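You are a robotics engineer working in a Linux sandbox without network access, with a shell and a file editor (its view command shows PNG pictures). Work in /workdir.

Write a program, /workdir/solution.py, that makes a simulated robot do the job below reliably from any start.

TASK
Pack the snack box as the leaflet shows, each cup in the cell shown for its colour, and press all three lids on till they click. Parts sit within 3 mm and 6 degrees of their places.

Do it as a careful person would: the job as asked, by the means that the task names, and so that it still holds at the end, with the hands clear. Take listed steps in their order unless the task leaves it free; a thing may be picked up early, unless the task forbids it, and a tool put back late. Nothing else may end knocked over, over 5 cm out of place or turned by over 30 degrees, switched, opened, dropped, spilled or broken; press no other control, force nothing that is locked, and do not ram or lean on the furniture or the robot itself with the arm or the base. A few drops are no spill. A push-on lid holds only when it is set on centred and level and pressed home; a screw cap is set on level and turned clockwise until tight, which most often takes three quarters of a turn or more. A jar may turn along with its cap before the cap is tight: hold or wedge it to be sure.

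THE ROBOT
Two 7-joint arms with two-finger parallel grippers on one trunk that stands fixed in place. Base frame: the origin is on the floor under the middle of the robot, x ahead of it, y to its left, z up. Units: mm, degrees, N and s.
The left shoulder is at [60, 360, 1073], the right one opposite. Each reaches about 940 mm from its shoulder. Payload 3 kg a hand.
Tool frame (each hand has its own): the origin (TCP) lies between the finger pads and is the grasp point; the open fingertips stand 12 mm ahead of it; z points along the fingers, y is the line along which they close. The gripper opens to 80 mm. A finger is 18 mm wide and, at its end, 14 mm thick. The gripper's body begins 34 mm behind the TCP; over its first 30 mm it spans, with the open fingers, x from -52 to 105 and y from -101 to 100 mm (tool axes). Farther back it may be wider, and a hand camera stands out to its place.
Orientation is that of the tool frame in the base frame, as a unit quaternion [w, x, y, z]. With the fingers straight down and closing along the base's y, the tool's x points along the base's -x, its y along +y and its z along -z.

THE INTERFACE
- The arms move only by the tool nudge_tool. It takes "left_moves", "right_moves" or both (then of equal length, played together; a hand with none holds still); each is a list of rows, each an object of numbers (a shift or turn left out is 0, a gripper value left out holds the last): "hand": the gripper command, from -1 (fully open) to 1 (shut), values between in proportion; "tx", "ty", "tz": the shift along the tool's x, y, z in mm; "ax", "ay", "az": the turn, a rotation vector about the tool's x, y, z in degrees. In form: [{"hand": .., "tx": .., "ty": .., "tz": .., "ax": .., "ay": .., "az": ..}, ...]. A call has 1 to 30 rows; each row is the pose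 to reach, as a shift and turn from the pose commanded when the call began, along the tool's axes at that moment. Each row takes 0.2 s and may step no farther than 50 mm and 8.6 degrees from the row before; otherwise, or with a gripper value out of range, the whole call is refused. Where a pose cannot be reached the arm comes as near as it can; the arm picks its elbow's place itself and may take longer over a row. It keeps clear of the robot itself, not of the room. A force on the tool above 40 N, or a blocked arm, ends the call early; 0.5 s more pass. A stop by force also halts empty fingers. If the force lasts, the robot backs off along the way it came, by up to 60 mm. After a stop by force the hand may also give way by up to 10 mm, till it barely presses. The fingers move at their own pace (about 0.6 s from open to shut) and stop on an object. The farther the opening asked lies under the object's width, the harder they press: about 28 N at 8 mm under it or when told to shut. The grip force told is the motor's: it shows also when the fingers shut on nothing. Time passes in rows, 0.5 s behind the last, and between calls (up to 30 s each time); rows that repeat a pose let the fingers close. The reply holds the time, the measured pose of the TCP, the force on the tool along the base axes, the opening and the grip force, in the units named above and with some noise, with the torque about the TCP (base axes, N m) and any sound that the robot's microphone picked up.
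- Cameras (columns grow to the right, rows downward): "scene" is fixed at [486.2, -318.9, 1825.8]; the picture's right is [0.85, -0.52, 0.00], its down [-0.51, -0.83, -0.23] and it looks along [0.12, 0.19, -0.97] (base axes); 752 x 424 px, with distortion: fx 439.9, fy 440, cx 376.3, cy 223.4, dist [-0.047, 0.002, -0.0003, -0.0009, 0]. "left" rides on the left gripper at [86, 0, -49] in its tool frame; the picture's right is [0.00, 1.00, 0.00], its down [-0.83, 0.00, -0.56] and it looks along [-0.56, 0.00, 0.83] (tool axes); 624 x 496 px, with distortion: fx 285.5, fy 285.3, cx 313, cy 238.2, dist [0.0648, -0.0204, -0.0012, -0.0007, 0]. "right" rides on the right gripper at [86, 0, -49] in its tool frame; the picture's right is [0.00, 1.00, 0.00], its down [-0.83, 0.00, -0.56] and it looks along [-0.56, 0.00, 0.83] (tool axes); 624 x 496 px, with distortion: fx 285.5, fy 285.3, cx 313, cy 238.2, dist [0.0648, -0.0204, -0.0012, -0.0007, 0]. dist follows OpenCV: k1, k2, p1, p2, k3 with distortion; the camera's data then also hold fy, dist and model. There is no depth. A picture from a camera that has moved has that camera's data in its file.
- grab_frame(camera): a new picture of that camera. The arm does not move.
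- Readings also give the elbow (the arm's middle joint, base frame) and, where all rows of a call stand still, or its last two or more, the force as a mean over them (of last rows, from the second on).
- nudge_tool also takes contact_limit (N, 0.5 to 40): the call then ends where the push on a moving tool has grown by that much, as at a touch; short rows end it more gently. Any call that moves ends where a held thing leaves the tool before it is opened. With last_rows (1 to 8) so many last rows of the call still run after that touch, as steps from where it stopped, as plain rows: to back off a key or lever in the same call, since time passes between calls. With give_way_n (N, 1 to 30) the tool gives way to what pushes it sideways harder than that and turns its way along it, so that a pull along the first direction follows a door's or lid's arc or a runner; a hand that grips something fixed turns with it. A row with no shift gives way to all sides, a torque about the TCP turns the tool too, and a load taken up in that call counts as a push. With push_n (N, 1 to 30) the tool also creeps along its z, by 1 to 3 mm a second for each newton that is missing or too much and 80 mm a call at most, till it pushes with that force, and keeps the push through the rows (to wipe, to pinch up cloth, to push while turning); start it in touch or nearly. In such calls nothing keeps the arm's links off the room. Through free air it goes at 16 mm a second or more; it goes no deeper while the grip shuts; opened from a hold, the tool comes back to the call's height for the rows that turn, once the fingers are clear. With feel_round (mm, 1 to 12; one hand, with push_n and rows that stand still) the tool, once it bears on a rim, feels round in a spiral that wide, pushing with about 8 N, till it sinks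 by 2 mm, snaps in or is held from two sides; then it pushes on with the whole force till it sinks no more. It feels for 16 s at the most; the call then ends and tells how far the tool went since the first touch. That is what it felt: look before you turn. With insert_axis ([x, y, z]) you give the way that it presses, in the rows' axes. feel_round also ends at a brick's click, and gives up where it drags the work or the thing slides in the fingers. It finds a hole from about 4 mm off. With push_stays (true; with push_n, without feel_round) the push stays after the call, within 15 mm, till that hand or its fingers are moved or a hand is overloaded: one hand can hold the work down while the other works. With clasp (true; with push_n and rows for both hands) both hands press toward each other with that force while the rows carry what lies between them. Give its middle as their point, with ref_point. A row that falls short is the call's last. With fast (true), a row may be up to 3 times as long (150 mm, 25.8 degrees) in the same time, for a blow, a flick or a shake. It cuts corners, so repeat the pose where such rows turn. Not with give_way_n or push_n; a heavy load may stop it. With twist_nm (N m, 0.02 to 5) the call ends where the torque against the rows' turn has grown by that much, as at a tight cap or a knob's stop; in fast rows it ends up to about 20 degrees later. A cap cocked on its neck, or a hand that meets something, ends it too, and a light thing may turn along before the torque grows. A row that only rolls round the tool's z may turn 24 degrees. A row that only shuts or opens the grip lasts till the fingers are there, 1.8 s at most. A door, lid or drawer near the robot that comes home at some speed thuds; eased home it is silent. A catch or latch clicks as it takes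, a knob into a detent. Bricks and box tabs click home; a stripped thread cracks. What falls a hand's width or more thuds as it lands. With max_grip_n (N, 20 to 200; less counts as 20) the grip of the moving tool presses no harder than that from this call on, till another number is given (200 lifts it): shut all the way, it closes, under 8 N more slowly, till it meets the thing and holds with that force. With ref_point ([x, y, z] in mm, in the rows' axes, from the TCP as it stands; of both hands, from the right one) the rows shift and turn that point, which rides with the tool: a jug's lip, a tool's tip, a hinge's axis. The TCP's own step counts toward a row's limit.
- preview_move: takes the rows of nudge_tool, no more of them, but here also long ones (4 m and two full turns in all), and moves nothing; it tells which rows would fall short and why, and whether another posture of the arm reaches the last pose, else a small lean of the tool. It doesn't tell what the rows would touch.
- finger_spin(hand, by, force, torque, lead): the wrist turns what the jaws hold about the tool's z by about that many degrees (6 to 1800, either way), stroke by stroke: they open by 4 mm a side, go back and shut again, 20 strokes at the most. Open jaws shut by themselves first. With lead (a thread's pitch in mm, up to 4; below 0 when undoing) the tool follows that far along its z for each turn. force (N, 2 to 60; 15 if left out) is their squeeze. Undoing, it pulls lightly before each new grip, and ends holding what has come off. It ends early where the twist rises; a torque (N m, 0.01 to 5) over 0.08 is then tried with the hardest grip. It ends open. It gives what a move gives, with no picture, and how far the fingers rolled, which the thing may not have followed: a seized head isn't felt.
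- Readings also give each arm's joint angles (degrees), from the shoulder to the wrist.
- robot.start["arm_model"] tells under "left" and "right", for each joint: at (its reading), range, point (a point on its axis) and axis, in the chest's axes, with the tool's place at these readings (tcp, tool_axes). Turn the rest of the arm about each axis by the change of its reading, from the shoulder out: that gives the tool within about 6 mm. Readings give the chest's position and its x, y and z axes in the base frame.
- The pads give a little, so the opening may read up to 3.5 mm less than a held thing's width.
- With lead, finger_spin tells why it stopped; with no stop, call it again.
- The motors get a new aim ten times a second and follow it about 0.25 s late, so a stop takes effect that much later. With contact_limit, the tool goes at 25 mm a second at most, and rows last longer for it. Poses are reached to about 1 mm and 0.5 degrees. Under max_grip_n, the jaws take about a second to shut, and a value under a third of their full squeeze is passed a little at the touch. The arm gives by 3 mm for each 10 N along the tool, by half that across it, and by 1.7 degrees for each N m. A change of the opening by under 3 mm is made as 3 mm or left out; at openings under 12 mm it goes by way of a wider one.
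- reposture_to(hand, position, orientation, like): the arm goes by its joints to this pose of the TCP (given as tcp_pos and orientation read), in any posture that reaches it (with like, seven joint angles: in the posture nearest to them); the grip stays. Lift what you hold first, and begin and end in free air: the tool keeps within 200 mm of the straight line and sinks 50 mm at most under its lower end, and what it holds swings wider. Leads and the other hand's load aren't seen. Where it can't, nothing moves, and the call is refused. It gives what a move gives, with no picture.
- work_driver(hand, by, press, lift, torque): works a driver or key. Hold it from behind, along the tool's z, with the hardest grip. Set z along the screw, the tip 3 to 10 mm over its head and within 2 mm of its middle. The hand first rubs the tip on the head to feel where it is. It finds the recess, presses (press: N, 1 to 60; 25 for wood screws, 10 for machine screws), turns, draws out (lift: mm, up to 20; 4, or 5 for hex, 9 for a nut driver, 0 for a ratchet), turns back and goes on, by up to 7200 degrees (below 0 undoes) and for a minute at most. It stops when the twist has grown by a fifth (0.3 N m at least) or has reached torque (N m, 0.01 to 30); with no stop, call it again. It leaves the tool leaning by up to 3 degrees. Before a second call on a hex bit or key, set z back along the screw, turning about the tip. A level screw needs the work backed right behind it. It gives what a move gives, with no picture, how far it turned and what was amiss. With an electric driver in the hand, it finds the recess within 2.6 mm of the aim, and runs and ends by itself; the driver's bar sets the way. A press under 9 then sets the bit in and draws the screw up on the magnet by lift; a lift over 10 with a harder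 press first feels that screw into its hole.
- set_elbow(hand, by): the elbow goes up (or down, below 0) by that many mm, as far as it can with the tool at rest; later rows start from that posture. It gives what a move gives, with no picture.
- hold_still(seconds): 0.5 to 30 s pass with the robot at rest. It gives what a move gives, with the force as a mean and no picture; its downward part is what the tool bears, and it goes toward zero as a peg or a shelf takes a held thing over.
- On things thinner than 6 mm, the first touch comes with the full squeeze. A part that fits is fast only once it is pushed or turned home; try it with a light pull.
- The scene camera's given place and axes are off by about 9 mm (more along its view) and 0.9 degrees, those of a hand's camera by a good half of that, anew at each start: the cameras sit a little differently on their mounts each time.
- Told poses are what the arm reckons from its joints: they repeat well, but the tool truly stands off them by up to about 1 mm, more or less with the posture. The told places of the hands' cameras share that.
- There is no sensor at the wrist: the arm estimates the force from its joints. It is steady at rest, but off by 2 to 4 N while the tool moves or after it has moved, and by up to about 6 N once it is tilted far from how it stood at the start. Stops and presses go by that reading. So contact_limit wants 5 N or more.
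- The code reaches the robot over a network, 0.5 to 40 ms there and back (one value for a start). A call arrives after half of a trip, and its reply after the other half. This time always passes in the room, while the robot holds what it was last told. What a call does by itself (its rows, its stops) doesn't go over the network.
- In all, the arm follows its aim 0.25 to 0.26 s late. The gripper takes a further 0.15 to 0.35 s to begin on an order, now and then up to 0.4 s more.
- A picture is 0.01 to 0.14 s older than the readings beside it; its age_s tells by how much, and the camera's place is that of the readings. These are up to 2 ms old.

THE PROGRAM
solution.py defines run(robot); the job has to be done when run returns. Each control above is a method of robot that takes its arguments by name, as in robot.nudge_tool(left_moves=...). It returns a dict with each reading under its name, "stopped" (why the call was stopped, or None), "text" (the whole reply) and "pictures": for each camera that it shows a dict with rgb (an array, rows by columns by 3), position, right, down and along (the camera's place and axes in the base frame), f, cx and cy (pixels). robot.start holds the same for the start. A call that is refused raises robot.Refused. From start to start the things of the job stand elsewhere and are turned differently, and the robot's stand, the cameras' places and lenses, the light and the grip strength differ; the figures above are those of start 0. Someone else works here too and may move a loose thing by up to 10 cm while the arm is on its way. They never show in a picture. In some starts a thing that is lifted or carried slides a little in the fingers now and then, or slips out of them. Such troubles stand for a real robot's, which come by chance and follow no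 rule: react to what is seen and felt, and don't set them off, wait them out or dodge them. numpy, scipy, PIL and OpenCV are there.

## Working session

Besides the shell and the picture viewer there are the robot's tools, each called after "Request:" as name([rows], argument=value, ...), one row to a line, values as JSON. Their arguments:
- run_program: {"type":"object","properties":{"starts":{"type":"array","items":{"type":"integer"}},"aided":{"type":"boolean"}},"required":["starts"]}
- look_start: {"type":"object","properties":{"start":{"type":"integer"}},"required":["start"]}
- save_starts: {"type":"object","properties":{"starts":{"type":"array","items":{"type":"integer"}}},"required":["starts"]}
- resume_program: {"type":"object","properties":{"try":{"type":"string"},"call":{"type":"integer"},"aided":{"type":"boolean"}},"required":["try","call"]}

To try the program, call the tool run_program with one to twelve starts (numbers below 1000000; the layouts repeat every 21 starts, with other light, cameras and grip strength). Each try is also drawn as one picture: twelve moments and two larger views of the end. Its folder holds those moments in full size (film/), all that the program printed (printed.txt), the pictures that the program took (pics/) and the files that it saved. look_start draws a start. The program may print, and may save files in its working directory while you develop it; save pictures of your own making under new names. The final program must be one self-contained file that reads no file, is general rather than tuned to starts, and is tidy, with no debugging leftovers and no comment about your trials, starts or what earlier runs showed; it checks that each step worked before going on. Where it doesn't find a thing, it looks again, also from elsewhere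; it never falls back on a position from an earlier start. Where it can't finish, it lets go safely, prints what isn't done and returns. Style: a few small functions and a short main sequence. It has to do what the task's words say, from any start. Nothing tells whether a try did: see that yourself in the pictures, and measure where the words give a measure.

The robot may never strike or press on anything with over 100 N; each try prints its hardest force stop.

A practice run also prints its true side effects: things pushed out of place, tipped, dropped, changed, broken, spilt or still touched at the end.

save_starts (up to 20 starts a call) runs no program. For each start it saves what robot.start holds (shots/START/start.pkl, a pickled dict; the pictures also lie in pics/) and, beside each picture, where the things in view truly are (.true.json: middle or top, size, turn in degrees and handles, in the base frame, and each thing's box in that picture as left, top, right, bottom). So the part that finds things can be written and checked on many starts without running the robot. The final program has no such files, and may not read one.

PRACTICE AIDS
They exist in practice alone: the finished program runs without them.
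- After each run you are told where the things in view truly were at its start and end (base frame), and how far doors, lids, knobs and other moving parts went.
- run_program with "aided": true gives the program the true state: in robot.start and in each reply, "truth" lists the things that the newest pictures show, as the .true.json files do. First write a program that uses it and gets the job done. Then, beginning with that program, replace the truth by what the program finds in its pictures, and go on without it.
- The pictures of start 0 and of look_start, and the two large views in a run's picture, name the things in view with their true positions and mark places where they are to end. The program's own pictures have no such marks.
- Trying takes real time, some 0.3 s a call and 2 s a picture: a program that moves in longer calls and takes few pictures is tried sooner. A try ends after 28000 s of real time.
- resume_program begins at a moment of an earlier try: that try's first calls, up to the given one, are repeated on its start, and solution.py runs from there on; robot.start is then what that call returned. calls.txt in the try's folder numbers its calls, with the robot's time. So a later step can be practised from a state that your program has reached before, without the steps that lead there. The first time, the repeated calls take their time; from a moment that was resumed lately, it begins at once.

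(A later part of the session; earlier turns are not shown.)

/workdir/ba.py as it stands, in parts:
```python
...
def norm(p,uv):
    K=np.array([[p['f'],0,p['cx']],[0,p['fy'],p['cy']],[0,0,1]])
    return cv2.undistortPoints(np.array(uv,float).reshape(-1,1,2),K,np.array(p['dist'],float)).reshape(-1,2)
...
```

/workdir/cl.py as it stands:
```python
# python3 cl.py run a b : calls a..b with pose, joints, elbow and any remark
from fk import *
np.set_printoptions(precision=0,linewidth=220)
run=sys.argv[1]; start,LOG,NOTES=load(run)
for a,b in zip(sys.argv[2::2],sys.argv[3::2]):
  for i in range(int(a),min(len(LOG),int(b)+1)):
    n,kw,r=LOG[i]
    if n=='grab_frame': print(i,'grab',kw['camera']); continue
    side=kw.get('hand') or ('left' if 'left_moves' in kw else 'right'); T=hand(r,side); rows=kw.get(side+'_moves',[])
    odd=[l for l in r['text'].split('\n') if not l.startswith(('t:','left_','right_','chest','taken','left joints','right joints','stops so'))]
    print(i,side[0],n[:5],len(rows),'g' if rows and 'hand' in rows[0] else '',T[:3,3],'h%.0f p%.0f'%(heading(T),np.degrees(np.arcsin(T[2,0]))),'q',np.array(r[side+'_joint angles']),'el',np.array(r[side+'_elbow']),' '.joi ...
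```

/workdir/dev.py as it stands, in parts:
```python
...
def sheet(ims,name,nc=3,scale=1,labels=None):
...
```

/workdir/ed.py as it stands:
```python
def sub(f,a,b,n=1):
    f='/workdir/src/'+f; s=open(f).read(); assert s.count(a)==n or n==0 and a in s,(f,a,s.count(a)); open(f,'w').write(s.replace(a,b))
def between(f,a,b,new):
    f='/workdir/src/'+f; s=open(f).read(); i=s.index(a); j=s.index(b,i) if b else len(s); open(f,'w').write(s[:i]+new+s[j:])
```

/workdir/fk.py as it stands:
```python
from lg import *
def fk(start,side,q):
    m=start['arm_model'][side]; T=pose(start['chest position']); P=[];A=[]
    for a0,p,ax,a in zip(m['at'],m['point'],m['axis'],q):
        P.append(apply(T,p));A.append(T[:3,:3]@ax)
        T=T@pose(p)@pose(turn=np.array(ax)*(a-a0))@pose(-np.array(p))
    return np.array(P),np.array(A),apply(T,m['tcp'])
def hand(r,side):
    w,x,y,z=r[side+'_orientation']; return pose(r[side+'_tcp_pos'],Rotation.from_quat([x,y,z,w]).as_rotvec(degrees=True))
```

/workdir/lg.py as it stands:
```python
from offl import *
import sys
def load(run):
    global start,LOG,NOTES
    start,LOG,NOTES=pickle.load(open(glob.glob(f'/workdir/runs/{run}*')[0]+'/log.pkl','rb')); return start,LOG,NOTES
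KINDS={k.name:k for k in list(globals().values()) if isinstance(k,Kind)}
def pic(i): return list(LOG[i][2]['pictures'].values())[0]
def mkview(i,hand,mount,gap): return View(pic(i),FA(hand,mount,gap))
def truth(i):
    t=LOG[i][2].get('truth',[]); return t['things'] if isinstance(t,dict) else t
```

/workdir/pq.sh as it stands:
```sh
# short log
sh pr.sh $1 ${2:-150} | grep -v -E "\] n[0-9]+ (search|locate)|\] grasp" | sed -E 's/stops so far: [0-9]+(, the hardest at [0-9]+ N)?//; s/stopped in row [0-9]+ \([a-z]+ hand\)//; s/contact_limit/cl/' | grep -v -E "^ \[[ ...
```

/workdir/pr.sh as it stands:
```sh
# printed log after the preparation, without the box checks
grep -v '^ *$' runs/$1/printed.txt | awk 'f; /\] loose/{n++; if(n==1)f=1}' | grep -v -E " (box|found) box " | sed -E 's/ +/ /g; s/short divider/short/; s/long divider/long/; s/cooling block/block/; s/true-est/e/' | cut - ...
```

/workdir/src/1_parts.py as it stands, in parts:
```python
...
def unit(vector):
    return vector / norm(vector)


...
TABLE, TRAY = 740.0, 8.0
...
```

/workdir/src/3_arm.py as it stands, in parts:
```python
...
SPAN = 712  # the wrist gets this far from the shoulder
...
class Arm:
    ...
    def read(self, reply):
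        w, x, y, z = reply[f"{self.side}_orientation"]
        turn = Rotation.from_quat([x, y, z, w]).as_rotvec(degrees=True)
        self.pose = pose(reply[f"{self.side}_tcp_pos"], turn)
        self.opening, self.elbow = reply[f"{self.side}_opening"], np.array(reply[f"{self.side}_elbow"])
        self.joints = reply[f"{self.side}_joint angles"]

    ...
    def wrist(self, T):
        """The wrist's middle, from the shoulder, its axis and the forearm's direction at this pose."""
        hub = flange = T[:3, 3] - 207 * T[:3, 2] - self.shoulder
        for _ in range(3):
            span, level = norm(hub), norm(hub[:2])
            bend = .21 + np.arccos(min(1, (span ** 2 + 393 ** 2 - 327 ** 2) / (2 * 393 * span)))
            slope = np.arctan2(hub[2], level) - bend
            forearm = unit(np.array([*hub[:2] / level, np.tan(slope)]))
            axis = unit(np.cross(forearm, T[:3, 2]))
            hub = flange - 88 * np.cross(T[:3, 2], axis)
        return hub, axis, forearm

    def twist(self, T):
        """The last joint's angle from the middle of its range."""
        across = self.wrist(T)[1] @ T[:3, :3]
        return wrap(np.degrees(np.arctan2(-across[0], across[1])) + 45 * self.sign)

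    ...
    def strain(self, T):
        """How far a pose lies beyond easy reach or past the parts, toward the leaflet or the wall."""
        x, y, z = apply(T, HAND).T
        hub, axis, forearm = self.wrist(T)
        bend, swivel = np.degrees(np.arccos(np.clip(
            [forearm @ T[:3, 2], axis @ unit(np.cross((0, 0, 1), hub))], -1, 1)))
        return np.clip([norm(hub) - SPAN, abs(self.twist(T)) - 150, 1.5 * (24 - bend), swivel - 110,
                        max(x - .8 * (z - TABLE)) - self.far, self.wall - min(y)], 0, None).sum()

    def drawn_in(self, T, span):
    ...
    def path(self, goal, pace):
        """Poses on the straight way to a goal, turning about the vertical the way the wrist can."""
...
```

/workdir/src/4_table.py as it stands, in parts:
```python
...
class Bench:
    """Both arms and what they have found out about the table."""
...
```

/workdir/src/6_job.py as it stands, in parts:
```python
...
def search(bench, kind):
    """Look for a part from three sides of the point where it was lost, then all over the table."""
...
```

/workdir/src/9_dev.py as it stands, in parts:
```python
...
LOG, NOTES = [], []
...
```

View /workdir/tmp/a.jpg

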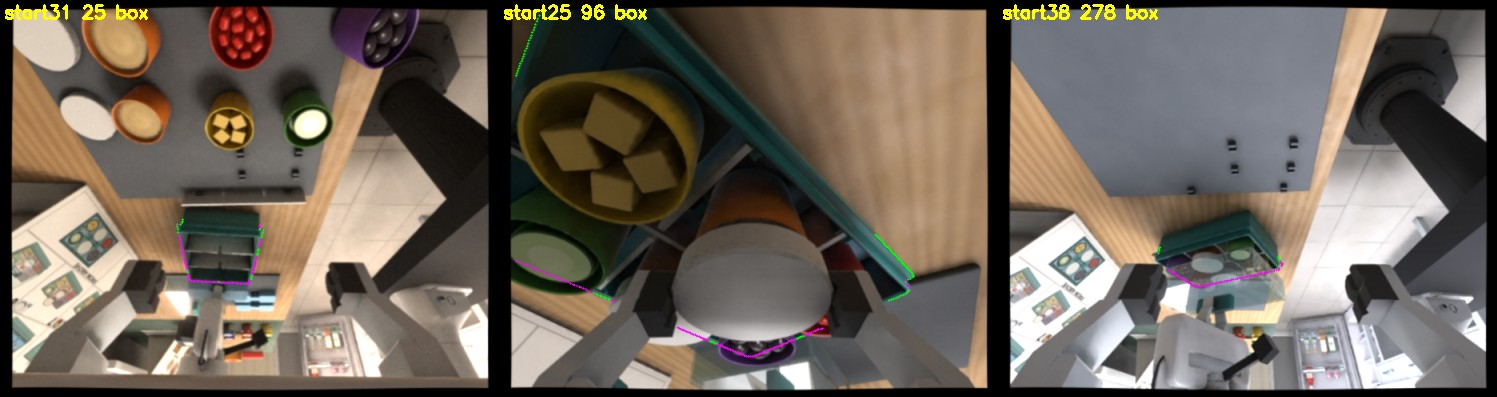

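```bash
cd /workdir; W=0 python3 cl.py 016_start23 228 244; sh pq.sh 016_start39 | grep -A14 "pick olive" | head -30 | cut -c1-200; grep -n "grasp" runs/016_start23/printed.txt | tail -1;  grep -n "grasp" runs/016_start39/printed.txt | tail -4
```

```text
228 r set_e 0  [ 443. -260.  843.] h-160 p20 q [-71. -36. 105. 156. 104.  24. 102.] el [  69. -143. 1317.] 
229 grab right
230 r nudge 3 g [ 443. -260.  843.] h-160 p20 q [-71. -36. 105. 156. 104.  24. 102.] el [  69. -143. 1317.] 
231 r nudge 2  [ 444. -259.  838.] h-160 p21 q [-72. -38. 107. 155. 108.  24.  99.] el [  68. -133. 1307.] 
232 r nudge 14  [ 462. -257.  791.] h-160 p21 q [-82. -48. 117. 149. 118.  30.  95.] el [  96.  -92. 1257.] 
233 r nudge 3 g [ 462. -257.  791.] h-160 p21 q [-82. -48. 117. 149. 118.  30.  94.] el [  96.  -92. 1257.] 
234 r nudge 5  [ 462. -257.  872.] h-160 p21 q [-68. -33.  99. 155.  95.  22. 107.] el [  65. -160. 1331.] 
235 r nudge 21  [ 474. -238.  872.] h-164 p21 q [-70. -34. 103. 152.  90.  20. 118.] el [  69. -154. 1326.] 
236 r nudge 21  [ 475. -236.  873.] h-164 p21 q [-70. -33. 103. 152.  88.  20. 119.] el [  72. -158. 1329.] 
237 r nudge 21  [ 476. -234.  874.] h-164 p21 q [-70. -32. 103. 152.  89.  19. 118.] el [  71. -159. 1330.] 
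238 r nudge 21  [ 478. -233.  875.] h-164 p21 q [-70. -32. 103. 152.  88.  18. 119.] el [  74. -162. 1332.] 
239 r nudge 21  [ 479. -231.  876.] h-164 p22 q [-70. -32. 103. 152.  89.  18. 118.] el [  74. -162. 1332.] 
240 r nudge 21  [ 480. -229.  877.] h-165 p22 q [-70. -31. 104. 151.  89.  17. 119.] el [  76. -165. 1334.] 
241 r nudge 21  [ 481. -228.  878.] h-165 p22 q [-70. -31. 104. 151.  89.  17. 119.] el [  75. -165. 1334.] 
242 r nudge 21  [ 482. -227.  879.] h-165 p23 q [-71. -30. 104. 151.  89.  16. 119.] el [  78. -169. 1337.] 
243 r nudge 21  [ 483. -224.  880.] h-165 p23 q [-71. -30. 104. 151.  89.  16. 119.] el [  78. -168. 1337.] 
244 r nudge 21  [ 484. -223.  881.] h-165 p23 q [-71. -29. 105. 151.  89.  15. 119.] el [  80. -172. 1339.] 
[212] n42 pick olive cup (356.2,-395.0,749.2) y170.0 t0.0 sup [1.0, 0.88] | e [ 0.8 -1. -1.2] y-97.0 t0
 [213] right t338.9 {} [354.7, -394.5, 858.2] F [-2.6, 1.9, -0.9] open 67.0 0.1 right hand out of reach, approached as far as the arm can: row 1 (row 
olive cup: the right arm falls short of a pose
 [215] right t341.1 {} [354.7, -394.5, 858.2] F [-2.5, 1.9, -0.9] open 77.0 0.1 right hand out of reach, approached as far as the arm can: row 1 (row 
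[226] n44 stray olive cup (356.3,-395.0,748.3) y0.8 t0.0 sup [1.0, 1.0, 0.96] | e [ 0.7 -1. -0.3] y-97.0 t0
[230] n46 pick olive cup (356.8,-394.8,748.3) y30.8 t0.0 sup [1.0, 0.93] | e [ 0.2 -1.2 -0.3] y-97.0 t0
[241] short by False [ 0.7 -0.7 -0.1 -0.3 -0.1 0.1]
[247] n49 after olive cup (554.1,16.7,764.3) y-143.1 t0.0 sup [1.0] off [-2.1 0.2 0.3 -0. -0. 0.1] | e [ 0.9 -0.7 -0.3] y-47.0 t0
[247] centring [-2.1 0.2]
[249] n50 pick olive cup (553.7,16.7,764.6) y86.9 t0.0 sup [1.0, 0.62] | e [ 1.3 -0.7 -0.6] y-47.0 t0
[260] n52 after olive cup (551.2,15.6,764.3) y-143.3 t0.0 sup [1.0] off [ 0.2 -0.8 0.3 0. 0. -0. ] | e [ 0.8 -0.6 -0.3] y-47.0 t0
[264] n54 pick cheese cup (569.0,-205.8,748.3) y70.0 t0.0 sup [1.0, 1.0] | e [-0. -0.2 -0.3] y-65.0 t0
[274] short by False [-0.1 0.4 -0.1 -0.1 0.1 -0.1]
[280] n57 after cheese cup (405.9,-10.0,764.3) y-143.0 t0.0 sup [1.0] off [ 0.1 -0.9 0.3 0. 0. -0.1] | e [ 1.1 0. -0.3] y-53.0 t0
 [284] right t446.1 {} [368.1, -302.6, 905.9] F [-0.1, 0.1, -1.0] open 79.4 0.1 the right forearm leant on something, up to 50 N / hardest press of ba
cucumber cup: : the arm was blocked (forearm on something outside); the commanded pose is now the measured one
 [285] right t446.9 {} [367.0, -303.8, 904.8] F [0.1, 1.9, -0.6] open 79.4 0.0 the right forearm leant on something, up to 40 N / hardest press of bas
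cucumber cup: : the arm was blocked (forearm on something outside); the commanded pose is now the measured one
 [286] right t448.4 {} [365.5, -303.1, 904.0] F [-0.6, 1.1, -1.1] open 79.4 0.0 the right forearm leant on something, up to 43 N / hardest press of ba
cucumber cup: : the arm was blocked (forearm on something outside); the commanded pose is now the measured one
 [287] right t449.5 {} [365.6, -304.8, 902.7] F [-0.8, 1.0, -1.5] open 79.4 0.0 the right forearm leant on something, up to 57 N / hardest press of ba
cucumber cup: : the arm was blocked (forearm on something outside); the commanded pose is now the measured one
 [288] right t450.4 {} [365.7, -306.1, 902.1] F [-0.7, 0.1, -2.2] open 79.4 0.0 the right forearm leant on something, up to 39 N / hardest press of ba
cucumber cup: : the arm was blocked (forearm on something outside); the commanded pose is now the measured one
61:[224] grasp 200 10 8
132:[325] grasp 180 10 6
145:[337] grasp 170 10 6
158:[349] grasp 190 10 6
171:[362] grasp 190 10 6
```

```bash
cd /workdir; W=0 python3 cl.py 016_start23 222 227; echo; W=230 python3 cl.py 016_start39 208 213 282 284 | cut -c1-330; python3 - <<'E'
from fk import *
s,L,N=load('016_start39'); m=s['arm_model']['right']
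for k in m: print(k,np.round(m[k],2).tolist())
print(s['chest position'])
E
```

```text
222 r nudge 16  [ 472. -238.  895.] h74 p24 q [ 28.   5.  -6. 140. -23.  53. -35.] el [ 161. -315. 1380.] 
223 grab right
224 r nudge 18  [ 442. -260.  844.] h-160 p20 q [  12.    9.  -10.  148. -118.   -4.  -78.] el [ 190. -346. 1372.] 
225 r nudge 4  [ 442. -260.  923.] h-160 p20 q [  45.  -16.  -41.  165.  -51.   10. -148.] el [  79. -417. 1394.] 
226 r repos 0  [ 443. -261.  923.] h-160 p20 q [-53. -60.  82. 161.  90.  50. 118.] el [ -38.  -96. 1239.] 
227 r nudge 5  [ 443. -260.  843.] h-160 p20 q [-63. -60. 100. 158. 108.  46. 110.] el [   4.  -73. 1218.] 

208 r nudge 21  [ 356. -395.  860.] h142 p8 q [  31.  -20.  -52.  174.  -61.   21. -105.] el [  44. -446. 1388.] 
209 r nudge 5  [ 355. -394.  858.] h148 p7 q [  32.  -19.  -54.  174.  -60.   20. -112.] el [  45. -449. 1387.] right hand out of reach, approached as far as the arm can: row 2 (row 2: the arm would meet the robot's body; short by 3.0 mm and 8.0 degrees)
210 r set_e 0  [ 355. -394.  858.] h148 p7 q [  32.  -19.  -54.  174.  -60.   20. -112.] el [  45. -449. 1387.] right hand out of reach, approached as far as the arm can: row 1
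211 grab right
212 r nudge 3 g [ 355. -394.  858.] h148 p7 q [  32.  -19.  -54.  174.  -60.   20. -112.] el [  45. -449. 1387.] 
213 r nudge 5  [ 355. -394.  858.] h148 p7 q [  32.  -19.  -54.  174.  -60.   20. -112.] el [  45. -449. 1387.] right hand out of reach, approached as far as the arm can: row 1 (row 1: the arm would meet the robot's body; short by 3.0 mm and 6.0 degrees)
282 r nudge 21  [ 372. -303.  856.] h166 p11 q [  28.  -10.  -30.  172.  -56.    9. -112.] el [  94. -389. 1397.] 
283 r nudge 3  [ 370. -303.  850.] h-180 p10 q [  34.   -9.  -37.  173.  -49.    6. -134.] el [ 102. -391. 1395.] 
284 r nudge 4  [ 368. -303.  906.] h-180 p10 q [  41.  -31.  -44.  174.  -50.   28. -136.] el [  14. -477. 1374.] the right forearm leant on something, up to 50 N hardest press of base, trunk or arm so far: 44 N stopped in row 4 (right hand): the arm was blocked (forearm on something outside); the commanded pose is now the measu
at [9.15, -12.05, 6.99, 128.88, 1.61, 63.12, 15.17]
range [[-164.0, 164.0], [-99.0, 99.0], [-164.0, 164.0], [6.0, 174.0], [-164.0, 164.0], [-33.0, 179.0], [-209.0, 119.0]]
point [[60.0, -360.0, 0.0], [60.0, -360.0, 0.0], [-5.1, -370.5, 309.0], [72.3, -347.8, 326.1], [438.1, -245.7, 225.9], [438.1, -245.7, 225.9], [523.0, -222.7, 118.9]]
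axis [[0.0, 0.0, 1.0], [-0.16, 0.99, 0.0], [-0.21, -0.03, 0.98], [-0.28, 0.96, -0.03], [0.86, 0.23, -0.45], [-0.26, 0.96, -0.0], [-0.0, -0.0, -1.0]]Traceback (most recent call last):
  File "<stdin>", line 3, in <module>
    return _wrapfunc(a, 'round', decimals=decimals, out=out)
    return _wrapit(obj, method, *args, **kwds)
    result = getattr(arr, method)(*args, **kwds)
numpy._core._exceptions._UFuncOutputCastingError: Cannot cast ufunc 'multiply' output from dtype('float64') to dtype('bool') with casting rule 'same_kind'
```

View /workdir/runs/016_start39/film/11_597s.png

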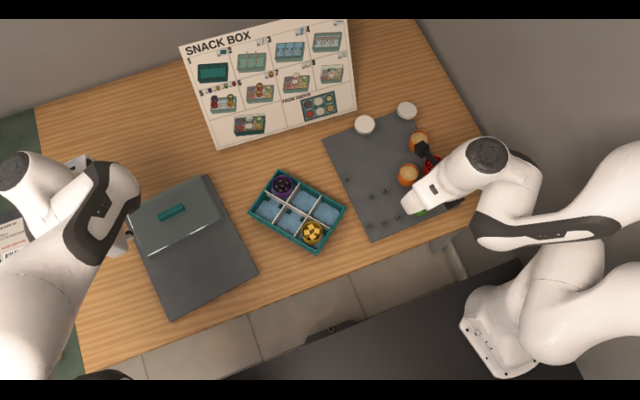

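```bash
cd /workdir; cat > t20.py <<'E'
from fk import *
import os
np.set_printoptions(precision=0)
rows=[]
for run in sorted(os.listdir('runs')):
    if not run.startswith(('016','010','011')) or not os.path.exists(f'runs/{run}/log.pkl'): continue
    try: start,LOG,NOTES=load(run)
    except Exception as e: continue
    class R: pass
    R.start=start; b=Bench(R)
    for i,(n,kw,r) in enumerate(LOG):
        if n!='nudge_tool': continue
        side='left' if 'left_moves' in kw else 'right'; a=getattr(b,side); T=hand(r,side); q=r[side+'_joint angles']
        hub,axis,fo=a.wrist(T); P,A,_=fk(start,side,q)
        rows.append((run,i,norm(hub),norm(P[4]-a.shoulder),np.degrees(np.arccos(fo@T[:3,2])),np.degrees(np.arccos(axis@unit(np.cross((0,0,1),hub)))),a.strain(T),*q))
pickle.dump(rows,open('tmp/q.pkl','wb'))
X=np.array([r[2:] for r in rows])
for lo,hi in ((150,230),(230,260),(260,290),(290,320),(320,350),(350,400),(400,500)):
    m=(X[:,0]>=lo)&(X[:,0]<hi)
    if m.any(): print(lo,hi,m.sum(),'true span',np.percentile(X[m,1],[0,50,100]),'q4',np.percentile(X[m,8],[0,50,100]),'|q5|',np.percentile(abs(X[m,9]),[50,90,100]),'q6',np.percentile(X[m,10],[0,10,50]),'bend',np.percentile(X[m,2],[0,10,50]))
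for r in rows:
    if (r[0],r[1]) in (('016_start23',222),('016_start23',224),('016_start23',232),('016_start39',208),('016_start39',282),('016_start39',283),('016_start39',284)): print(r[:2],np.array(r[2:]))
E
python3 t20.py
```

```text
150 230 49 true span [212. 216. 234.] q4 [170. 173. 174.] |q5| [51. 60. 61.] q6 [ 3.  4. 19.] bend [ 1.  3. 10.]
230 260 10 true span [237. 247. 263.] q4 [165. 168. 170.] |q5| [23. 37. 51.] q6 [ 6.  6. 10.] bend [4. 4. 8.]
260 290 57 true span [265. 284. 457.] q4 [128. 161. 165.] |q5| [ 17.  89. 165.] q6 [-31.   9.  18.] bend [ 8.  9. 16.]
290 320 134 true span [292. 320. 492.] q4 [121. 155. 160.] |q5| [ 27. 165. 165.] q6 [-33. -33.   9.] bend [ 4.  9. 18.]
320 350 107 true span [321. 340. 498.] q4 [120. 151. 155.] |q5| [ 14. 165. 165.] q6 [-33. -33.  18.] bend [ 4. 12. 25.]
350 400 257 true span [351. 386. 512.] q4 [116. 143. 149.] |q5| [  8.  53. 165.] q6 [-33. -12.  25.] bend [ 5. 16. 28.]
400 500 2053 true span [305. 461. 504.] q4 [118. 128. 158.] |q5| [ 13.  23. 122.] q6 [-4. 26. 35.] bend [ 2. 26. 35.]
('016_start23', 222) [402. 401.  53.  24.   0.  28.   5.  -6. 140. -23.  53. -35.]
('016_start23', 224) [ 403.  355.   14.  169.   74.   12.    9.  -10.  148. -118.   -4.  -78.]
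('016_start23', 232) [424. 352.  17. 174.  75. -82. -48. 117. 149. 118.  30.  95.]
('016_start39', 208) [ 192.  214.   11.   25.   20.   31.  -20.  -52.  174.  -61.   21. -105.]
('016_start39', 282) [ 211.  222.    6.   40.   27.   28.  -10.  -30.  172.  -56.    9. -112.]
('016_start39', 283) [ 197.  216.    3.    3.   32.   34.   -9.  -37.  173.  -49.    6. -134.]
('016_start39', 284) [ 193.  212.   19.    6.    8.   41.  -31.  -44.  174.  -50.   28. -136.]/workdir/t20.py:15: RuntimeWarning: invalid value encountered in arccos
  rows.append((run,i,norm(hub),norm(P[4]-a.shoulder),np.degrees(np.arccos(fo@T[:3,2])),np.degrees(np.arccos(axis@unit(np.cross((0,0,1),hub)))),a.strain(T),*q))
```

```bash
cd /workdir; for r in runs/016*; do echo -n "$(basename $r) $(grep -c reposture $r/calls.txt) $(grep -c set_elbow $r/calls.txt) $(grep -c 'out of reach' $r/printed.txt); "; done; echo; cat > tmp/s.py <<'E'
import re,glob,collections,numpy as np
for f in sorted(glob.glob('/workdir/runs/016*/printed.txt')):
    L=open(f).read().split('\n'); out=[]; kind=None
    for a,b in zip(L,L[1:]):
        m=re.search(r'n\d+ pick (.*?) \(',a)
        if m: kind=m.group(1); first=True; continue
        m=re.search(r' box box .*sup \[(.*?)\] off \[(.*?)\]',a)
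        if m and kind and first:
            out.append(f"{kind[:1]+kind.split()[-1][:1]}{float(m.group(1)):.2f}"[:6].replace('0.','.')+('!' if np.linalg.norm([float(x) for x in m.group(2).split()])>3 else '')); first=False
    print(f.split('/')[3][9:],' '.join(out))
E
python3 tmp/s.py
```

```text
016_start21 0 7 0; 016_start22 0 7 0; 016_start23 1 5 19; 016_start25 0 11 24; 016_start26 0 6 0; 016_start28 0 15 8; 016_start29 1 7 0; 016_start31 0 10 6; 016_start34 0 3 0; 016_start36 0 5 0; 016_start38 0 15 11; 016_start39 0 10 3; 
21 sd1.00 sd.99 cb.80! cb.73! cb.85! ld1.00 oc1.00 cc1.00 cc1.00 cc.96 pc.69 hp.84 hp.81 dl.66 dl.54 dl.94 bl.73
22 sd.96 sd1.00 cb.90! cb.90! cb.79! ld1.00 oc.99 cc.83 cc.91 pc.85 pc.94 hp.78 hp.79 dl.60 dl.58 dl.94 bl.55
23 sd.98 sd1.00 cb.80 cb.64 cb.70 ld.99 oc.00
25 sd1.00 sd1.00 cb.59 cb.70 cb.83 ld.94 oc1.00 cc.82 cc.94 cc.91 pc.97 pc.94! pc.92 pc.93 pc.94 hp.81 hp.83 dl.56 dl.94 dl.47 dl.45 dl.44 dl.43 dl.43 dl.44 dl.39 dl.47 dl.45 dl.44 dl.45 dl.46
26 sd.97 sd1.00 cb.88! cb.88! cb.85! ld1.00 oc.98 cc.98 cc.92 pc.73 pc.89 hp.79 hp.78 dl.83 dl.90 dl.62 dl.91 bl.73
28 sd.85 sd.95 cb.26 cb.16 cb.27 cb.25 cb.28 cb.42
29 sd.94 sd1.00 cb.67 cb.84 cb.82 ld.89 ld.92 oc.99 oc.88 cc.86 cc.96 cc.95 pc.86 hp.85 hp.82 dl.66 dl.53 dl.94 bl.81
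31 sd.99 sd1.00 cb.37 cb.43 cb.37 cb.37
34 sd1.00 sd1.00 cb.82 cb.89 cb.92 ld1.00 oc1.00 cc1.00 cc.91 cc.96 pc.86 hp.82 hp.88 dl.66 dl.99 dl.86 bl.71
36 sd1.00 sd1.00 cb.71 cb.80! cb.78! ld.98 oc.99 cc.83 cc.81 pc.90 pc.92 hp.91 hp.83 dl.60 dl.94 dl.59 dl.96 bl.45
38 sd1.00 sd1.00 cb.67 cb.84 cb.90 ld.87 oc.90 cc.80 cc.96 cc.94 cc.95 pc.92 pc.96 hp.80 hp.73 dl.47 dl.93 dl.53 bl.00 bl.00 bl.00 bl.00 bl.00 bl.00 bl.00 bl.00 bl.00 bl.00 bl.00 bl.00
39 sd.98 sd.99 cb.66 cb.65 cb.79 ld.84 oc.98 oc.87 cc.72
```

```bash
cd /workdir; cat > tmp/e.py <<'E'
from ed import *
sub('3_arm.py','''        hub = flange = T[:3, 3] - 207 * T[:3, 2] - self.shoulder
        for _ in range(3):
''','''        flange = T[:3, 3] - 207 * T[:3, 2] - self.shoulder
        axis = unit(np.cross((0, 0, 1), flange))
        for _ in range(3):
            hub = flange - 88 * np.cross(T[:3, 2], axis)
''')
sub('3_arm.py','''            axis = unit(np.cross(forearm, T[:3, 2]))
            hub = flange - 88 * np.cross(T[:3, 2], axis)
        return hub, axis, forearm
''','''            axis = unit(np.cross(forearm, T[:3, 2]))
        return hub, axis, forearm
''')
sub('3_arm.py','''        return np.clip([norm(hub) - SPAN, abs(self.twist(T)) - 150, 1.5 * (24 - bend), swivel - 110,
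                        max(x - .8 * (z - TABLE)) - self.far, self.wall - min(y)], 0, None).sum()
''','''        return np.clip([norm(hub) - SPAN, (310 - norm(hub)) / 2, abs(self.twist(T)) - 150, 1.5 * (24 - bend),
                        swivel - 110, max(x - .8 * (z - TABLE)) - self.far, self.wall - min(y)], 0, None).sum()
''')
E
PYTHONPATH=. python3 tmp/e.py; python3 t20.py 2>/dev/null; sh pq.sh 016_start28 | sed -n '7,60p' | grep -v "out of reach" | cut -c1-140
```

```text
150 230 49 true span [212. 216. 234.] q4 [170. 173. 174.] |q5| [51. 60. 61.] q6 [ 3.  4. 19.] bend [ 2.  3. 10.]
230 260 16 true span [237. 257. 355.] q4 [148. 166. 170.] |q5| [ 36. 113. 118.] q6 [-4.  4. 10.] bend [ 4.  4. 14.]
260 290 65 true span [265. 285. 457.] q4 [128. 161. 165.] |q5| [ 18. 103. 165.] q6 [-31.   9.  18.] bend [ 7.  8. 16.]
290 320 131 true span [292. 320. 492.] q4 [121. 155. 160.] |q5| [ 26. 165. 165.] q6 [-33. -33.   9.] bend [ 4.  9. 18.]
320 350 116 true span [321. 341. 502.] q4 [119. 151. 155.] |q5| [ 20. 165. 165.] q6 [-33. -33.  15.] bend [ 4.  9. 25.]
350 400 257 true span [351. 386. 512.] q4 [116. 143. 149.] |q5| [  8.  51. 165.] q6 [-33.  11.  26.] bend [ 6. 16. 28.]
400 500 2036 true span [398. 461. 504.] q4 [118. 128. 140.] |q5| [13. 22. 76.] q6 [ 3. 26. 35.] bend [ 7. 26. 35.]
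('016_start23', 222) [401. 401.  53.  23.   0.  28.   5.  -6. 140. -23.  53. -35.]
('016_start23', 224) [ 250.  355.   14.  175.  110.   12.    9.  -10.  148. -118.   -4.  -78.]
('016_start23', 232) [286. 352. 156.  10.  12. -82. -48. 117. 149. 118.  30.  95.]
('016_start39', 208) [ 187.  214.   11.   25.   81.   31.  -20.  -52.  174.  -61.   21. -105.]
('016_start39', 282) [ 197.  222.    7.   58.   83.   28.  -10.  -30.  172.  -56.    9. -112.]
('016_start39', 283) [ 208.  216.    5.   47.   80.   34.   -9.  -37.  173.  -49.    6. -134.]
('016_start39', 284) [ 193.  212.   19.    6.   66.   41.  -31.  -44.  174.  -50.   28. -136.]
[138] n24 pick block (667.2,125.5,748.7) y-87.8 t0.0 sup [1.0, 1.0] | e [-0.2 -0.5 -0.7] y-178.0 t1
 [159] left t269.8 {} [703.2, 49.1, 868.4] F [-2.0, 0.2, 0.4] open 21.1 0.0 : the held thing left the tool
block: it slipped out of the left hand
[170] n32 stray block (694.4,72.2,778.7) y-79.7 t28.6 sup [1.0, 1.0, 1.0] | e [-0.5 -0.9 -0.4] y-169.0 t29
[177] n36 pick block (608.4,254.8,748.7) y3.8 t0.0 sup [1.0, 1.0] | e [-0.4 -0.8 -0.7] y-86.0 t0
block: the left arm falls short of a pose
 [211] left t373.5 {'cl': 7} [608.9, 254.0, 773.3] F [-0.7, -2.3, -0.1] open 29.4 30.2  TOUCH
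[222] n47 stray block (609.0,254.5,748.1) y3.7 t0.0 sup [1.0, 1.0, 1.0] | e [-1. -0.5 -0.1] y-86.0 t0
[230] n51 pick block (608.8,254.2,748.7) y3.9 t0.0 sup [1.0, 1.0] | e [-0.8 -0.2 -0.7] y-86.0 t0
block: the left arm falls short of a pose
 [264] left t477.0 {'cl': 7} [609.4, 254.2, 774.1] F [-2.2, 0.5, 2.8] open 29.4 30.6  TOUCH
[275] n62 stray block (609.3,254.5,747.9) y3.6 t0.0 sup [1.0, 1.0, 1.0] | e [-0.3 -0.5 0.1] y-86.0 t0
[283] n66 pick block (609.1,254.3,748.7) y3.7 t0.0 sup [1.0, 1.0] | e [-0.1 -0.3 -0.7] y-86.0 t0
 [300] left t537.2 {} [692.9, 74.7, 878.6] F [-0.9, -1.7, 0.7] open 21.1 0.0 : the held thing left the tool
block: it slipped out of the left hand
[311] n72 stray block (680.2,162.5,767.9) y102.6 t19.0 sup [1.0, 1.0, 1.0] | e [-0.5 -1.7 0.6] y-168.0 t19
[318] n76 pick block (644.8,337.0,748.7) y3.5 t0.0 sup [1.0, 1.0] | e [-0.8 -1. -0.7] y-87.0 t0
 [323] left t574.5 {} [670.2, 226.5, 843.4] F [-1.4, 1.2, 0.0] open 21.1 0.0 : the held thing left the tool
block: it slipped out of the left hand
[334] n78 stray block (667.6,260.7,758.5) y-12.3 t21.7 sup [1.0, 1.0, 1.0] | e [-0.4 -1.3 0.2] y-102.0 t21
[339] n80 pick block (680.0,162.0,769.5) y102.4 t19.0 sup [0.83, 1.0] | e [-0.3 -1.2 -0.9] y-168.0 t19
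block: the left arm falls short of a pose
 [372] left t675.1 {} [678.9, 169.4, 863.1] F [-2.4, -1.2, 1.1] open 20.5 0.1 : the held thing left the tool
block: it slipped out of the left hand
[384] n91 stray block (679.5,158.2,768.0) y-75.6 t19.3 sup [1.0, 1.0, 0.84] | e [-0.7 -1.4 1.6] y-166.0 t20
[391] n95 pick block (679.3,158.3,770.2) y104.0 t19.7 sup [0.84, 1.0] | e [-0.5 -1.6 -0.6] y-166.0 t20
block: the left arm falls short of a pose
 [427] left t785.3 {'cl': 7} [678.0, 165.5, 798.9] F [-1.4, 0.7, 1.1] open 29.4 29.7  TOUCH
[439] n106 stray block (679.0,159.4,787.1) y-75.5 t158.7 sup [0.99, 1.0, 0.9] | e [-0.9 -0.9 2.2] y-166.0 t21
block: it is no longer where it was
[450] n111 stray block (693.5,95.5,772.0) y-77.1 t21.7 sup [0.99, 1.0, 1.0] | e [-0.7 -1.1 -0.3] y-167.0 t22
[452] drag 196 [ 10.8 -33.3 0. ]
Stopped, as the hands cannot get at the block. Not done: cooling block, cooling block, cooling block, long, olive cup, cheese cup, cucumber 
cpu 49.912556088 
```

```bash
cd /workdir; cat > tmp/e.py <<'E'
from ed import *
sub('3_arm.py','forearm = unit(np.array([*hub[:2] / level, np.tan(slope)]))','forearm = np.array([*hub[:2] / level * np.cos(slope), np.sin(slope)])')
E
PYTHONPATH=. python3 tmp/e.py; sh pr.sh 016_start31 150| tail -8; sh pq.sh 016_start38 | sed -n '8,34p' | cut -c1-140; sh pq.sh 016_start34 | grep -B3 -A2 missed | cut -c1-140;  sh pq.sh 016_start29 | sed -n '/pick long/,/after cheese/p' | cut -c1-140
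```

```text
[294] n69 pick block (569.7,244.9,748.4) y0.8 t0.0 sup [0.99, 1.0] | e [ 0.3 0.1 -0.4] y-89.0 t0
 [311] left t565.7 {} [590.8, 381.1, 960.1] F [1.6, -0.1, -0.8] open 19.6 0.1 stopped in row 19 (left hand): the held thing left the tool
block: it slipped out of the left hand
[323] n74 search block (590.8,381.1,740.0) y-0.0 t0.0 sup [0.0, 0.0, 0.0] | e [-20.8 -18.1 28. ] y140.0 t0
[331] n75 search block (675.5,284.9,740.0) y-0.0 t0.0 sup [0.0, 0.0, 0.0, 0.0] | e [-105.5 49.1 8. ] y-89.0 t0
[340] n76 search block (675.5,-215.1,740.0) y-0.0 t0.0 sup [0.0, 0.0, 0.0, 0.0] | e [-105.5 549.1 8. ] y-89.0 t0
Stopped, as the block is not to be seen. Not done: cooling block, cooling block, cooling block, long, olive cup, cheese cup, cucumber cup, pepper cup,
cpu 35.670048187 
[134] n24 pick block (618.1,310.5,748.0) y-0.3 t0.0 sup [1.0, 1.0] | e [-0.1 -0.5 0. ] y-90.0 t0
[144] short by False [-0.1 0.3 -0.1 -0. -0.3 0.3]
[150] n27 after block (725.2,31.7,738.9) y-63.3 t2.1 sup [0.78] off [ 0.2 0.1 -5.1 0.8 -1.9 -0.2] | e [-0.9 0.1 5.1] y-153.0 t0
block: it does not sit in its place
[157] n29 stray block (724.4,31.8,742.1) y-63.1 t0.0 sup [0.82, 0.84, 0.86] | e [-0.4 0.2 1.9] y-153.0 t0
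[162] n31 pick block (546.3,181.5,747.0) y-72.4 t13.8 sup [1.0, 1.0] | e [-0.1 -0.8 0.3] y18.0 t14
[172] short by False [ 0.1 0.1 0.1 0.1 0.2 -0.2]
[178] n34 after block (669.1,-1.2,739.1) y-62.7 t1.6 sup [0.79] off [ 0.4 0.4 -4.9 -0. -1.6 -0.2] | e [-0.9 -0.1 4.9] y27.0 t0
block: it does not sit in its place
[185] n36 stray block (668.3,-0.6,742.5) y-62.6 t0.0 sup [0.76, 0.89, 0.86] | e [-0.3 -0.4 1.5] y27.0 t0
[190] n38 pick block (618.8,398.7,748.1) y-0.4 t0.0 sup [1.0, 1.0] | e [ 0.2 -0.7 -0.1] y-90.0 t0
[201] short by False [-0.1 0.4 -0.4 0.1 0.1 0.4]
[207] n41 after block (610.0,-31.4,739.6) y-63.1 t1.1 sup [0.84] off [ 0.6 0.6 -4.4 -0.1 -1.1 -0.4] | e [0.1 0.3 4.4] y-153.0 t0
block: it does not sit in its place
[214] n43 stray block (610.3,-31.9,741.2) y-62.9 t0.0 sup [1.0, 1.0, 0.94] | e [-0.3 0.9 2.8] y-153.0 t0
[221] n47 pick long (631.4,-170.4,749.3) y3.4 t0.0 sup [0.99, 1.0] | e [-0.4 0.4 -1. ] y3.0 t0
 [234] right t393.7 {'cl': 7} [671.1, -1.2, 787.1] F [-0.6, -0.2, 1.3] open 2.2 44.9  TOUCH
[235] short by True [-0.6 -0.3 -1.1 -0.2 -0.1 -0. ]
[241] n50 after long (671.1,-1.2,764.7) y-152.6 t0.0 sup [0.99] off [-0.5 -0. 0.7 -0. 0. -0.1] | e [-0.1 0.3 -0.4] y27.0 t0
[245] n52 pick olive cup (551.4,-397.0,748.4) y50.0 t0.0 sup [1.0, 0.92] | e [-0.4 -0. -0.4] y17.0 t0
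[255] short by False [-0.1 0.1 -0.3 -0.1 0. -0.2]
[261] n55 after olive cup (745.0,-0.1,764.3) y-152.6 t0.0 sup [1.0] off [-0.2 -0. 0.3 0. -0. -0. ] | e [-1. 0.1 -0.3] y39.0 t0
[265] n57 pick cheese cup (646.1,-311.6,748.0) y50.0 t0.0 sup [1.0, 1.0] | e [-1.1 0.6 -0. ] y-87.0 t0
[275] short by False [ 0.1 -0.3 -0.1 0.1 0.1 -0.1]
[281] n60 after cheese cup (596.8,-3.8,764.2) y-152.6 t0.0 sup [1.0] off [ 0.2 1.5 0.2 -0. -0. -0. ] | e [-0.8 0.8 -0.2] y-64.0 t0
[281] centring [0.2 1.5]
[283] n61 pick cheese cup (598.9,5.0,763.6) y77.3 t15.1 sup [0.91, 0.86] | e [-1.7 -2.4 1.2] y-64.0 t0
[256] short by False [-0.1 -0.6 -0.1 0.3 0.1 -0.1]
[262] n54 after cheese cup (728.3,-47.0,764.4) y-12.9 t0.0 sup [1.0] off [ 0.8 -0.1 0.4 -0. 0. -0.1] | e [-0.3 0. -0.4] y-96.0 t0
[266] n56 pick cucumber cup (607.7,-366.7,747.6) y40.0 t0.0 sup [0.93, 1.0] | e [ 0.3 -1.3 0.4] y-88.0 t0
cucumber cup: the fingers missed it
[280] n58 stray cucumber cup (669.7,-383.4,747.4) y-4.9 t0.0 sup [1.0, 1.0, 1.0] | e [-0.7 0.4 0.6] y-98.0 t0
[284] n60 pick cucumber cup (669.0,-382.9,748.7) y65.1 t0.0 sup [1.0, 0.87] | e [-0. -0.1 -0.7] y-98.0 t0
[216] n45 pick long (649.8,-154.2,749.6) y0.3 t0.0 sup [0.98, 0.99] | e [ 0.2 -0.8 -1.4] y0.0 t0
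 [225] right t359.6 {'cl': 7} [657.9, 5.8, 824.4] F [-0.7, -1.3, 0.5] open 2.4 33.9  TOUCH
[226] short by True [ -0.7 0.2 -38.4 0. 5.5 0.1]
long: it does not go into its place
 [229] right t366.6 {'cl': 7} [649.8, -154.4, 780.9] F [-0.2, -0.9, -0.6] open 2.4 33.6  TOUCH
[240] n48 stray long (649.7,-140.8,758.7) y3.1 t36.7 sup [0.66, 0.92, 1.0] | e [-0. -7. -2.7] y0.0 t7
[242] handover inf []
[242] drag 13 [-30. -52. 0.]
 [244] right t395.8 {'cl': 6} [649.9, -144.5, 790.6] F [0.0, -0.9, 1.7] open 0.0 26.8  TOUCH
long: it had to be drawn clear first
[258] n51 stray long (649.6,-144.3,750.3) y0.4 t22.6 sup [1.0, 0.97, 1.0] | e [ 0.4 -5.4 -1. ] y0.0 t0
[260] drag 8 [ 32. -14.2 0. ]
 [263] right t431.3 {'cl': 6} [650.9, -149.3, 787.7] F [-0.6, -0.7, 0.7] open 0.0 26.4  TOUCH
 [265] right t433.6 {'push_n': 5, 'cl': 14} [662.6, -155.1, 787.5] F [-0.9, 0.6, 2.2] open 0.0 26.8  TOUCH
long: it had to be drawn clear first
[277] n54 stray long (655.3,-154.5,748.0) y0.4 t0.0 sup [1.0, 1.0, 0.99] | e [-0.3 -0.5 0.3] y0.0 t0
[282] n56 pick long (655.1,-154.5,748.5) y0.4 t0.0 sup [0.99, 1.0] | e [-0.1 -0.5 -0.2] y0.0 t0
[296] short by False [-0.5 0.2 -0.7 -0.1 0.3 0.2]
[303] n59 after long (658.3,5.9,765.1) y-173.5 t0.2 sup [0.98] off [-0.1 0.1 1.1 0. 0.2 0. ] | e [-0.3 -0.9 -0.8] y6.0 t0
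[307] n61 pick olive cup (770.3,-207.0,748.4) y60.0 t0.0 sup [1.0, 0.85] | e [-0.3 -1. -0.4] y-130.0 t0
[317] short by False [-0. -0.5 0.4 0.3 -0. 0. ]
[323] n64 after olive cup (729.3,-20.1,764.3) y-173.2 t0.0 sup [1.0] off [-1.9 0.8 0.3 -0. -0. -0. ] | e [-0.4 -0.9 -0.3] y-139.0 t0
[323] centring [-1.9 0.8]
[325] n65 pick olive cup (729.4,-20.2,764.2) y76.8 t0.0 sup [1.0, 0.64] | e [-0.4 -0.8 -0.2] y-139.0 t0
[336] n67 after olive cup (727.6,-20.1,764.3) y-173.2 t0.0 sup [0.99] off [-0.3 0.4 0.3 -0. -0. 0. ] | e [ 0.4 -0.9 -0.3] y-139.0 t0
[340] n69 pick cheese cup (656.6,-296.3,748.1) y50.0 t0.0 sup [1.0, 1.0] | e [-0.6 -0.7 -0.1] y-90.0 t0
 [345] right t562.8 {} [611.7, -84.2, 867.3] F [-0.3, -1.2, -0.3] open 41.9 0.0 : the held thing left the tool
cheese cup: it slipped out of the right hand
[356] n71 stray cheese cup (661.8,-117.5,762.7) y172.0 t86.1 sup [1.0, 1.0, 0.97] | e [-1.2 -1.8 -0.2] y-63.0 t86
[358] handover 190.8 [188, 189, 226] [ 0. -0. 14.] [ 0. 0. 46.] [0. 0. 0.] [560. 6. 930.]
[358] drag 33 [ 32. -14.2 0. ]
 [360] right t589.1 {'cl': 6} [681.1, -108.5, 802.3] F [-1.0, -1.4, 0.5] open 0.0 26.5  TOUCH
cheese cup: it had to be drawn clear first
[374] n74 stray cheese cup (682.2,-111.7,763.1) y121.2 t86.5 sup [0.96, 0.99, 0.98] | e [-0. -0.7 -0.4] y-63.0 t86
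[376] handover 228.6 [218, 237, 238] [ 0. 0. 14.] [ 0. 0. 47.] [0. 0. 0.] [560. 6. 930.]
[376] drag 33 [ 23.4 -26. 0. ]
 [378] right t621.3 {'cl': 6} [700.9, -100.6, 802.6] F [0.6, -1.4, 0.6] open 0.0 24.8  TOUCH
cheese cup: it had to be drawn clear first
[392] n77 stray cheese cup (698.7,-125.5,762.8) y176.6 t86.1 sup [1.0, 1.0, 0.98] | e [-0.5 -0.8 -0.3] y-59.0 t86
[394] handover 75.7 [73, 74, 159] [-0. -0. 14.] [ 0. 0. 46.] [0. 0. 0.] [560. 6. 930.]
[394] drag 37 [-34.2 -7.3 0. ]
 [396] right t653.5 {'cl': 6} [718.5, -114.2, 803.0] F [-0.4, -1.2, 0.2] open 0.0 24.2  TOUCH
cheese cup: it had to be drawn clear first
[410] n80 stray cheese cup (665.9,-125.3,762.5) y124.1 t85.8 sup [1.0, 1.0, 0.93] | e [-0. -1. -0.1] y-55.0 t86
[412] handover 115.7 [113, 114, 148] [ 0. 0. 14.] [ 0. 0. 46.] [0. 0. 0.] [560. 6. 930.]
[412] drag 35 [-34.2 -7.3 0. ]
 [414] right t684.9 {'cl': 6} [684.3, -113.6, 802.3] F [-0.1, -0.6, 0.5] open 0.0 26.3  TOUCH
cheese cup: it had to be drawn clear first
[428] n83 stray cheese cup (633.7,-125.4,762.3) y73.0 t86.9 sup [1.0, 0.98, 0.96] | e [-0.4 -0.7 0.6] y-52.0 t86
[430] handover 116.2 [113, 156, 174] [ 0. 0. 14.] [ 0. 0. 46.] [0. 0. 0.] [560. 6. 930.]
[430] drag 31 [60. 0. 0.]
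 [432] right t716.2 {'cl': 6} [651.1, -112.4, 802.3] F [0.0, 0.1, 1.3] open 0.0 26.6  TOUCH
cheese cup: it had to be drawn clear first
[446] n86 stray cheese cup (687.7,-123.6,762.6) y72.3 t85.7 sup [1.0, 1.0, 0.97] | e [-0. -0.9 -0.2] y-52.0 t86
[448] handover 112.0 [109, 117, 156] [-0. 0. 14.] [ 0. 0. 46.] [0. 0. 0.] [560. 6. 930.]
[448] drag 94 [-17.5 -30.3 0. ]
[451] n88 pick cheese cup (687.7,-123.7,762.0) y78.6 t84.6 sup [0.98, 0.78] | e [-0.1 -0.6 -0.1] y-52.0 t86
 [453] right t751.1 {'cl': 7} [698.4, -114.8, 769.6] F [-1.7, -1.0, 2.4] open 61.9 0.1  TOUCH
[458] n89 lifted cheese cup (687.5,-123.8,874.1) y34.6 t90.4 sup [0.56] off [ 0.5 -2.6 -0.3 5.5 1.5 -0.5] | e [ 0.2 -1.8 -1. ] y-52.0 t86
[468] n90 pick cheese cup (559.9,9.8,926.0) y59.1 t44.7 sup [1.0, 0.95] | e [-0.1 -0.4 0.4] y-21.0 t45
[480] short by False [-0. -0. 0.1 0. 0.2 0. ]
[486] n93 after cheese cup (586.7,31.7,764.4) y-173.7 t0.0 sup [1.0] off [ 1.2 -0.6 0.4 0. 0. 0. ] | e [ 0.4 -0.8 -0.4] y-117.0 t0
```

```bash
cd /workdir; W=0 python3 cl.py 016_start29 216 231 | cut -c1-60; cat > t21.py <<'E'
from fk import *
run=sys.argv[1]; start,LOG,NOTES=load(run)
ims=[];lab=[]
for i in map(int,sys.argv[2:]):
    ims.append(pic(i)['rgb']); lab.append(str(i))
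sheet(ims,'a.jpg',min(3,len(ims)),.8,lab)
E
grep -n "grab" runs/016_start29/calls.txt | awk -F: '$1>215 && $1<300' | cut -c1-80 | head -20
```

```text
216 r nudge 3 g [ 650. -154.  823.] h1 p-0 q [ 36.  35. -18.
217 r nudge 2  [ 650. -154.  820.] h0 p0 q [ 37.  36. -18. 1
218 r nudge 14  [ 650. -155.  771.] h0 p0 q [ 35.  42. -16. 
219 r nudge 3 g [ 650. -155.  771.] h0 p0 q [ 35.  42. -16. 
220 r nudge 4  [ 650. -155.  843.] h0 p0 q [ 37.  33. -18. 1
221 r nudge 8  [653.   5. 843.] h6 p-0 q [ 44.  43. -15.  91
222 r nudge 2  [653.   6. 838.] h6 p-0 q [ 44.  44. -15.  91
223 grab right
224 r nudge 2  [658.   6. 832.] h7 p6 q [ 42.  48. -14.  83.
225 r nudge 8  [658.   6. 824.] h6 p6 q [ 42.  48. -14.  84.
226 r nudge 3  [659.   6. 852.] h6 p6 q [ 41.  46. -14.  83.
227 r nudge 9  [ 650. -155.  843.] h0 p1 q [ 36.  33. -17. 1
228 r nudge 3  [ 650. -154.  811.] h0 p1 q [ 35.  36. -16. 1
229 r nudge 14  [ 650. -154.  781.] h0 p1 q [ 35.  40. -16. 
230 r nudge 3 g [ 650. -154.  781.] h0 p1 q [ 35.  40. -16. 
231 r nudge 5  [ 650. -154.  831.] h0 p0 q [ 36.  34. -18. 1
216:216 345.0 s grab_frame
224:224 356.7 s grab_frame
236:236 375.0 s grab_frame
238:238 377.2 s grab_frame
240:240 379.5 s grab_frame
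242:242 384.5 s grab_frame
254:254 411.4 s grab_frame
256:256 413.6 s grab_frame
258:258 415.9 s grab_frame
260:260 421.2 s grab_frame
273:273 444.6 s grab_frame
275:275 446.8 s grab_frame
277:277 449.1 s grab_frame
279:279 454.2 s grab_frame
282:282 458.5 s grab_frame
290:290 470.5 s grab_frame
```

```bash
cd /workdir; python3 t21.py 016_start29 223 289; python3 - <<'E'
from fk import *
s,L,N=load('016_start29')
for i in (223,289):
    T=hand(L[i][2],'right'); print(T[:3,3],[ (t['name'],t['centre'],t['foot_top_z'],t['yaw'],t['tilt']) for t in truth(i) if 'long' in t['name'] or t['name']=='snack box'])
E
```

```text
Traceback (most recent call last):
  File "<stdin>", line 4, in <module>
  File "/workdir/fk.py", line 9, in hand
    w,x,y,z=r[side+'_orientation']; return pose(r[side+'_tcp_pos'],Rotation.from_quat([x,y,z,w]).as_rotvec(degrees=True))
            ~^^^^^^^^^^^^^^^^^^^^^
KeyError: 'right_orientation'
```

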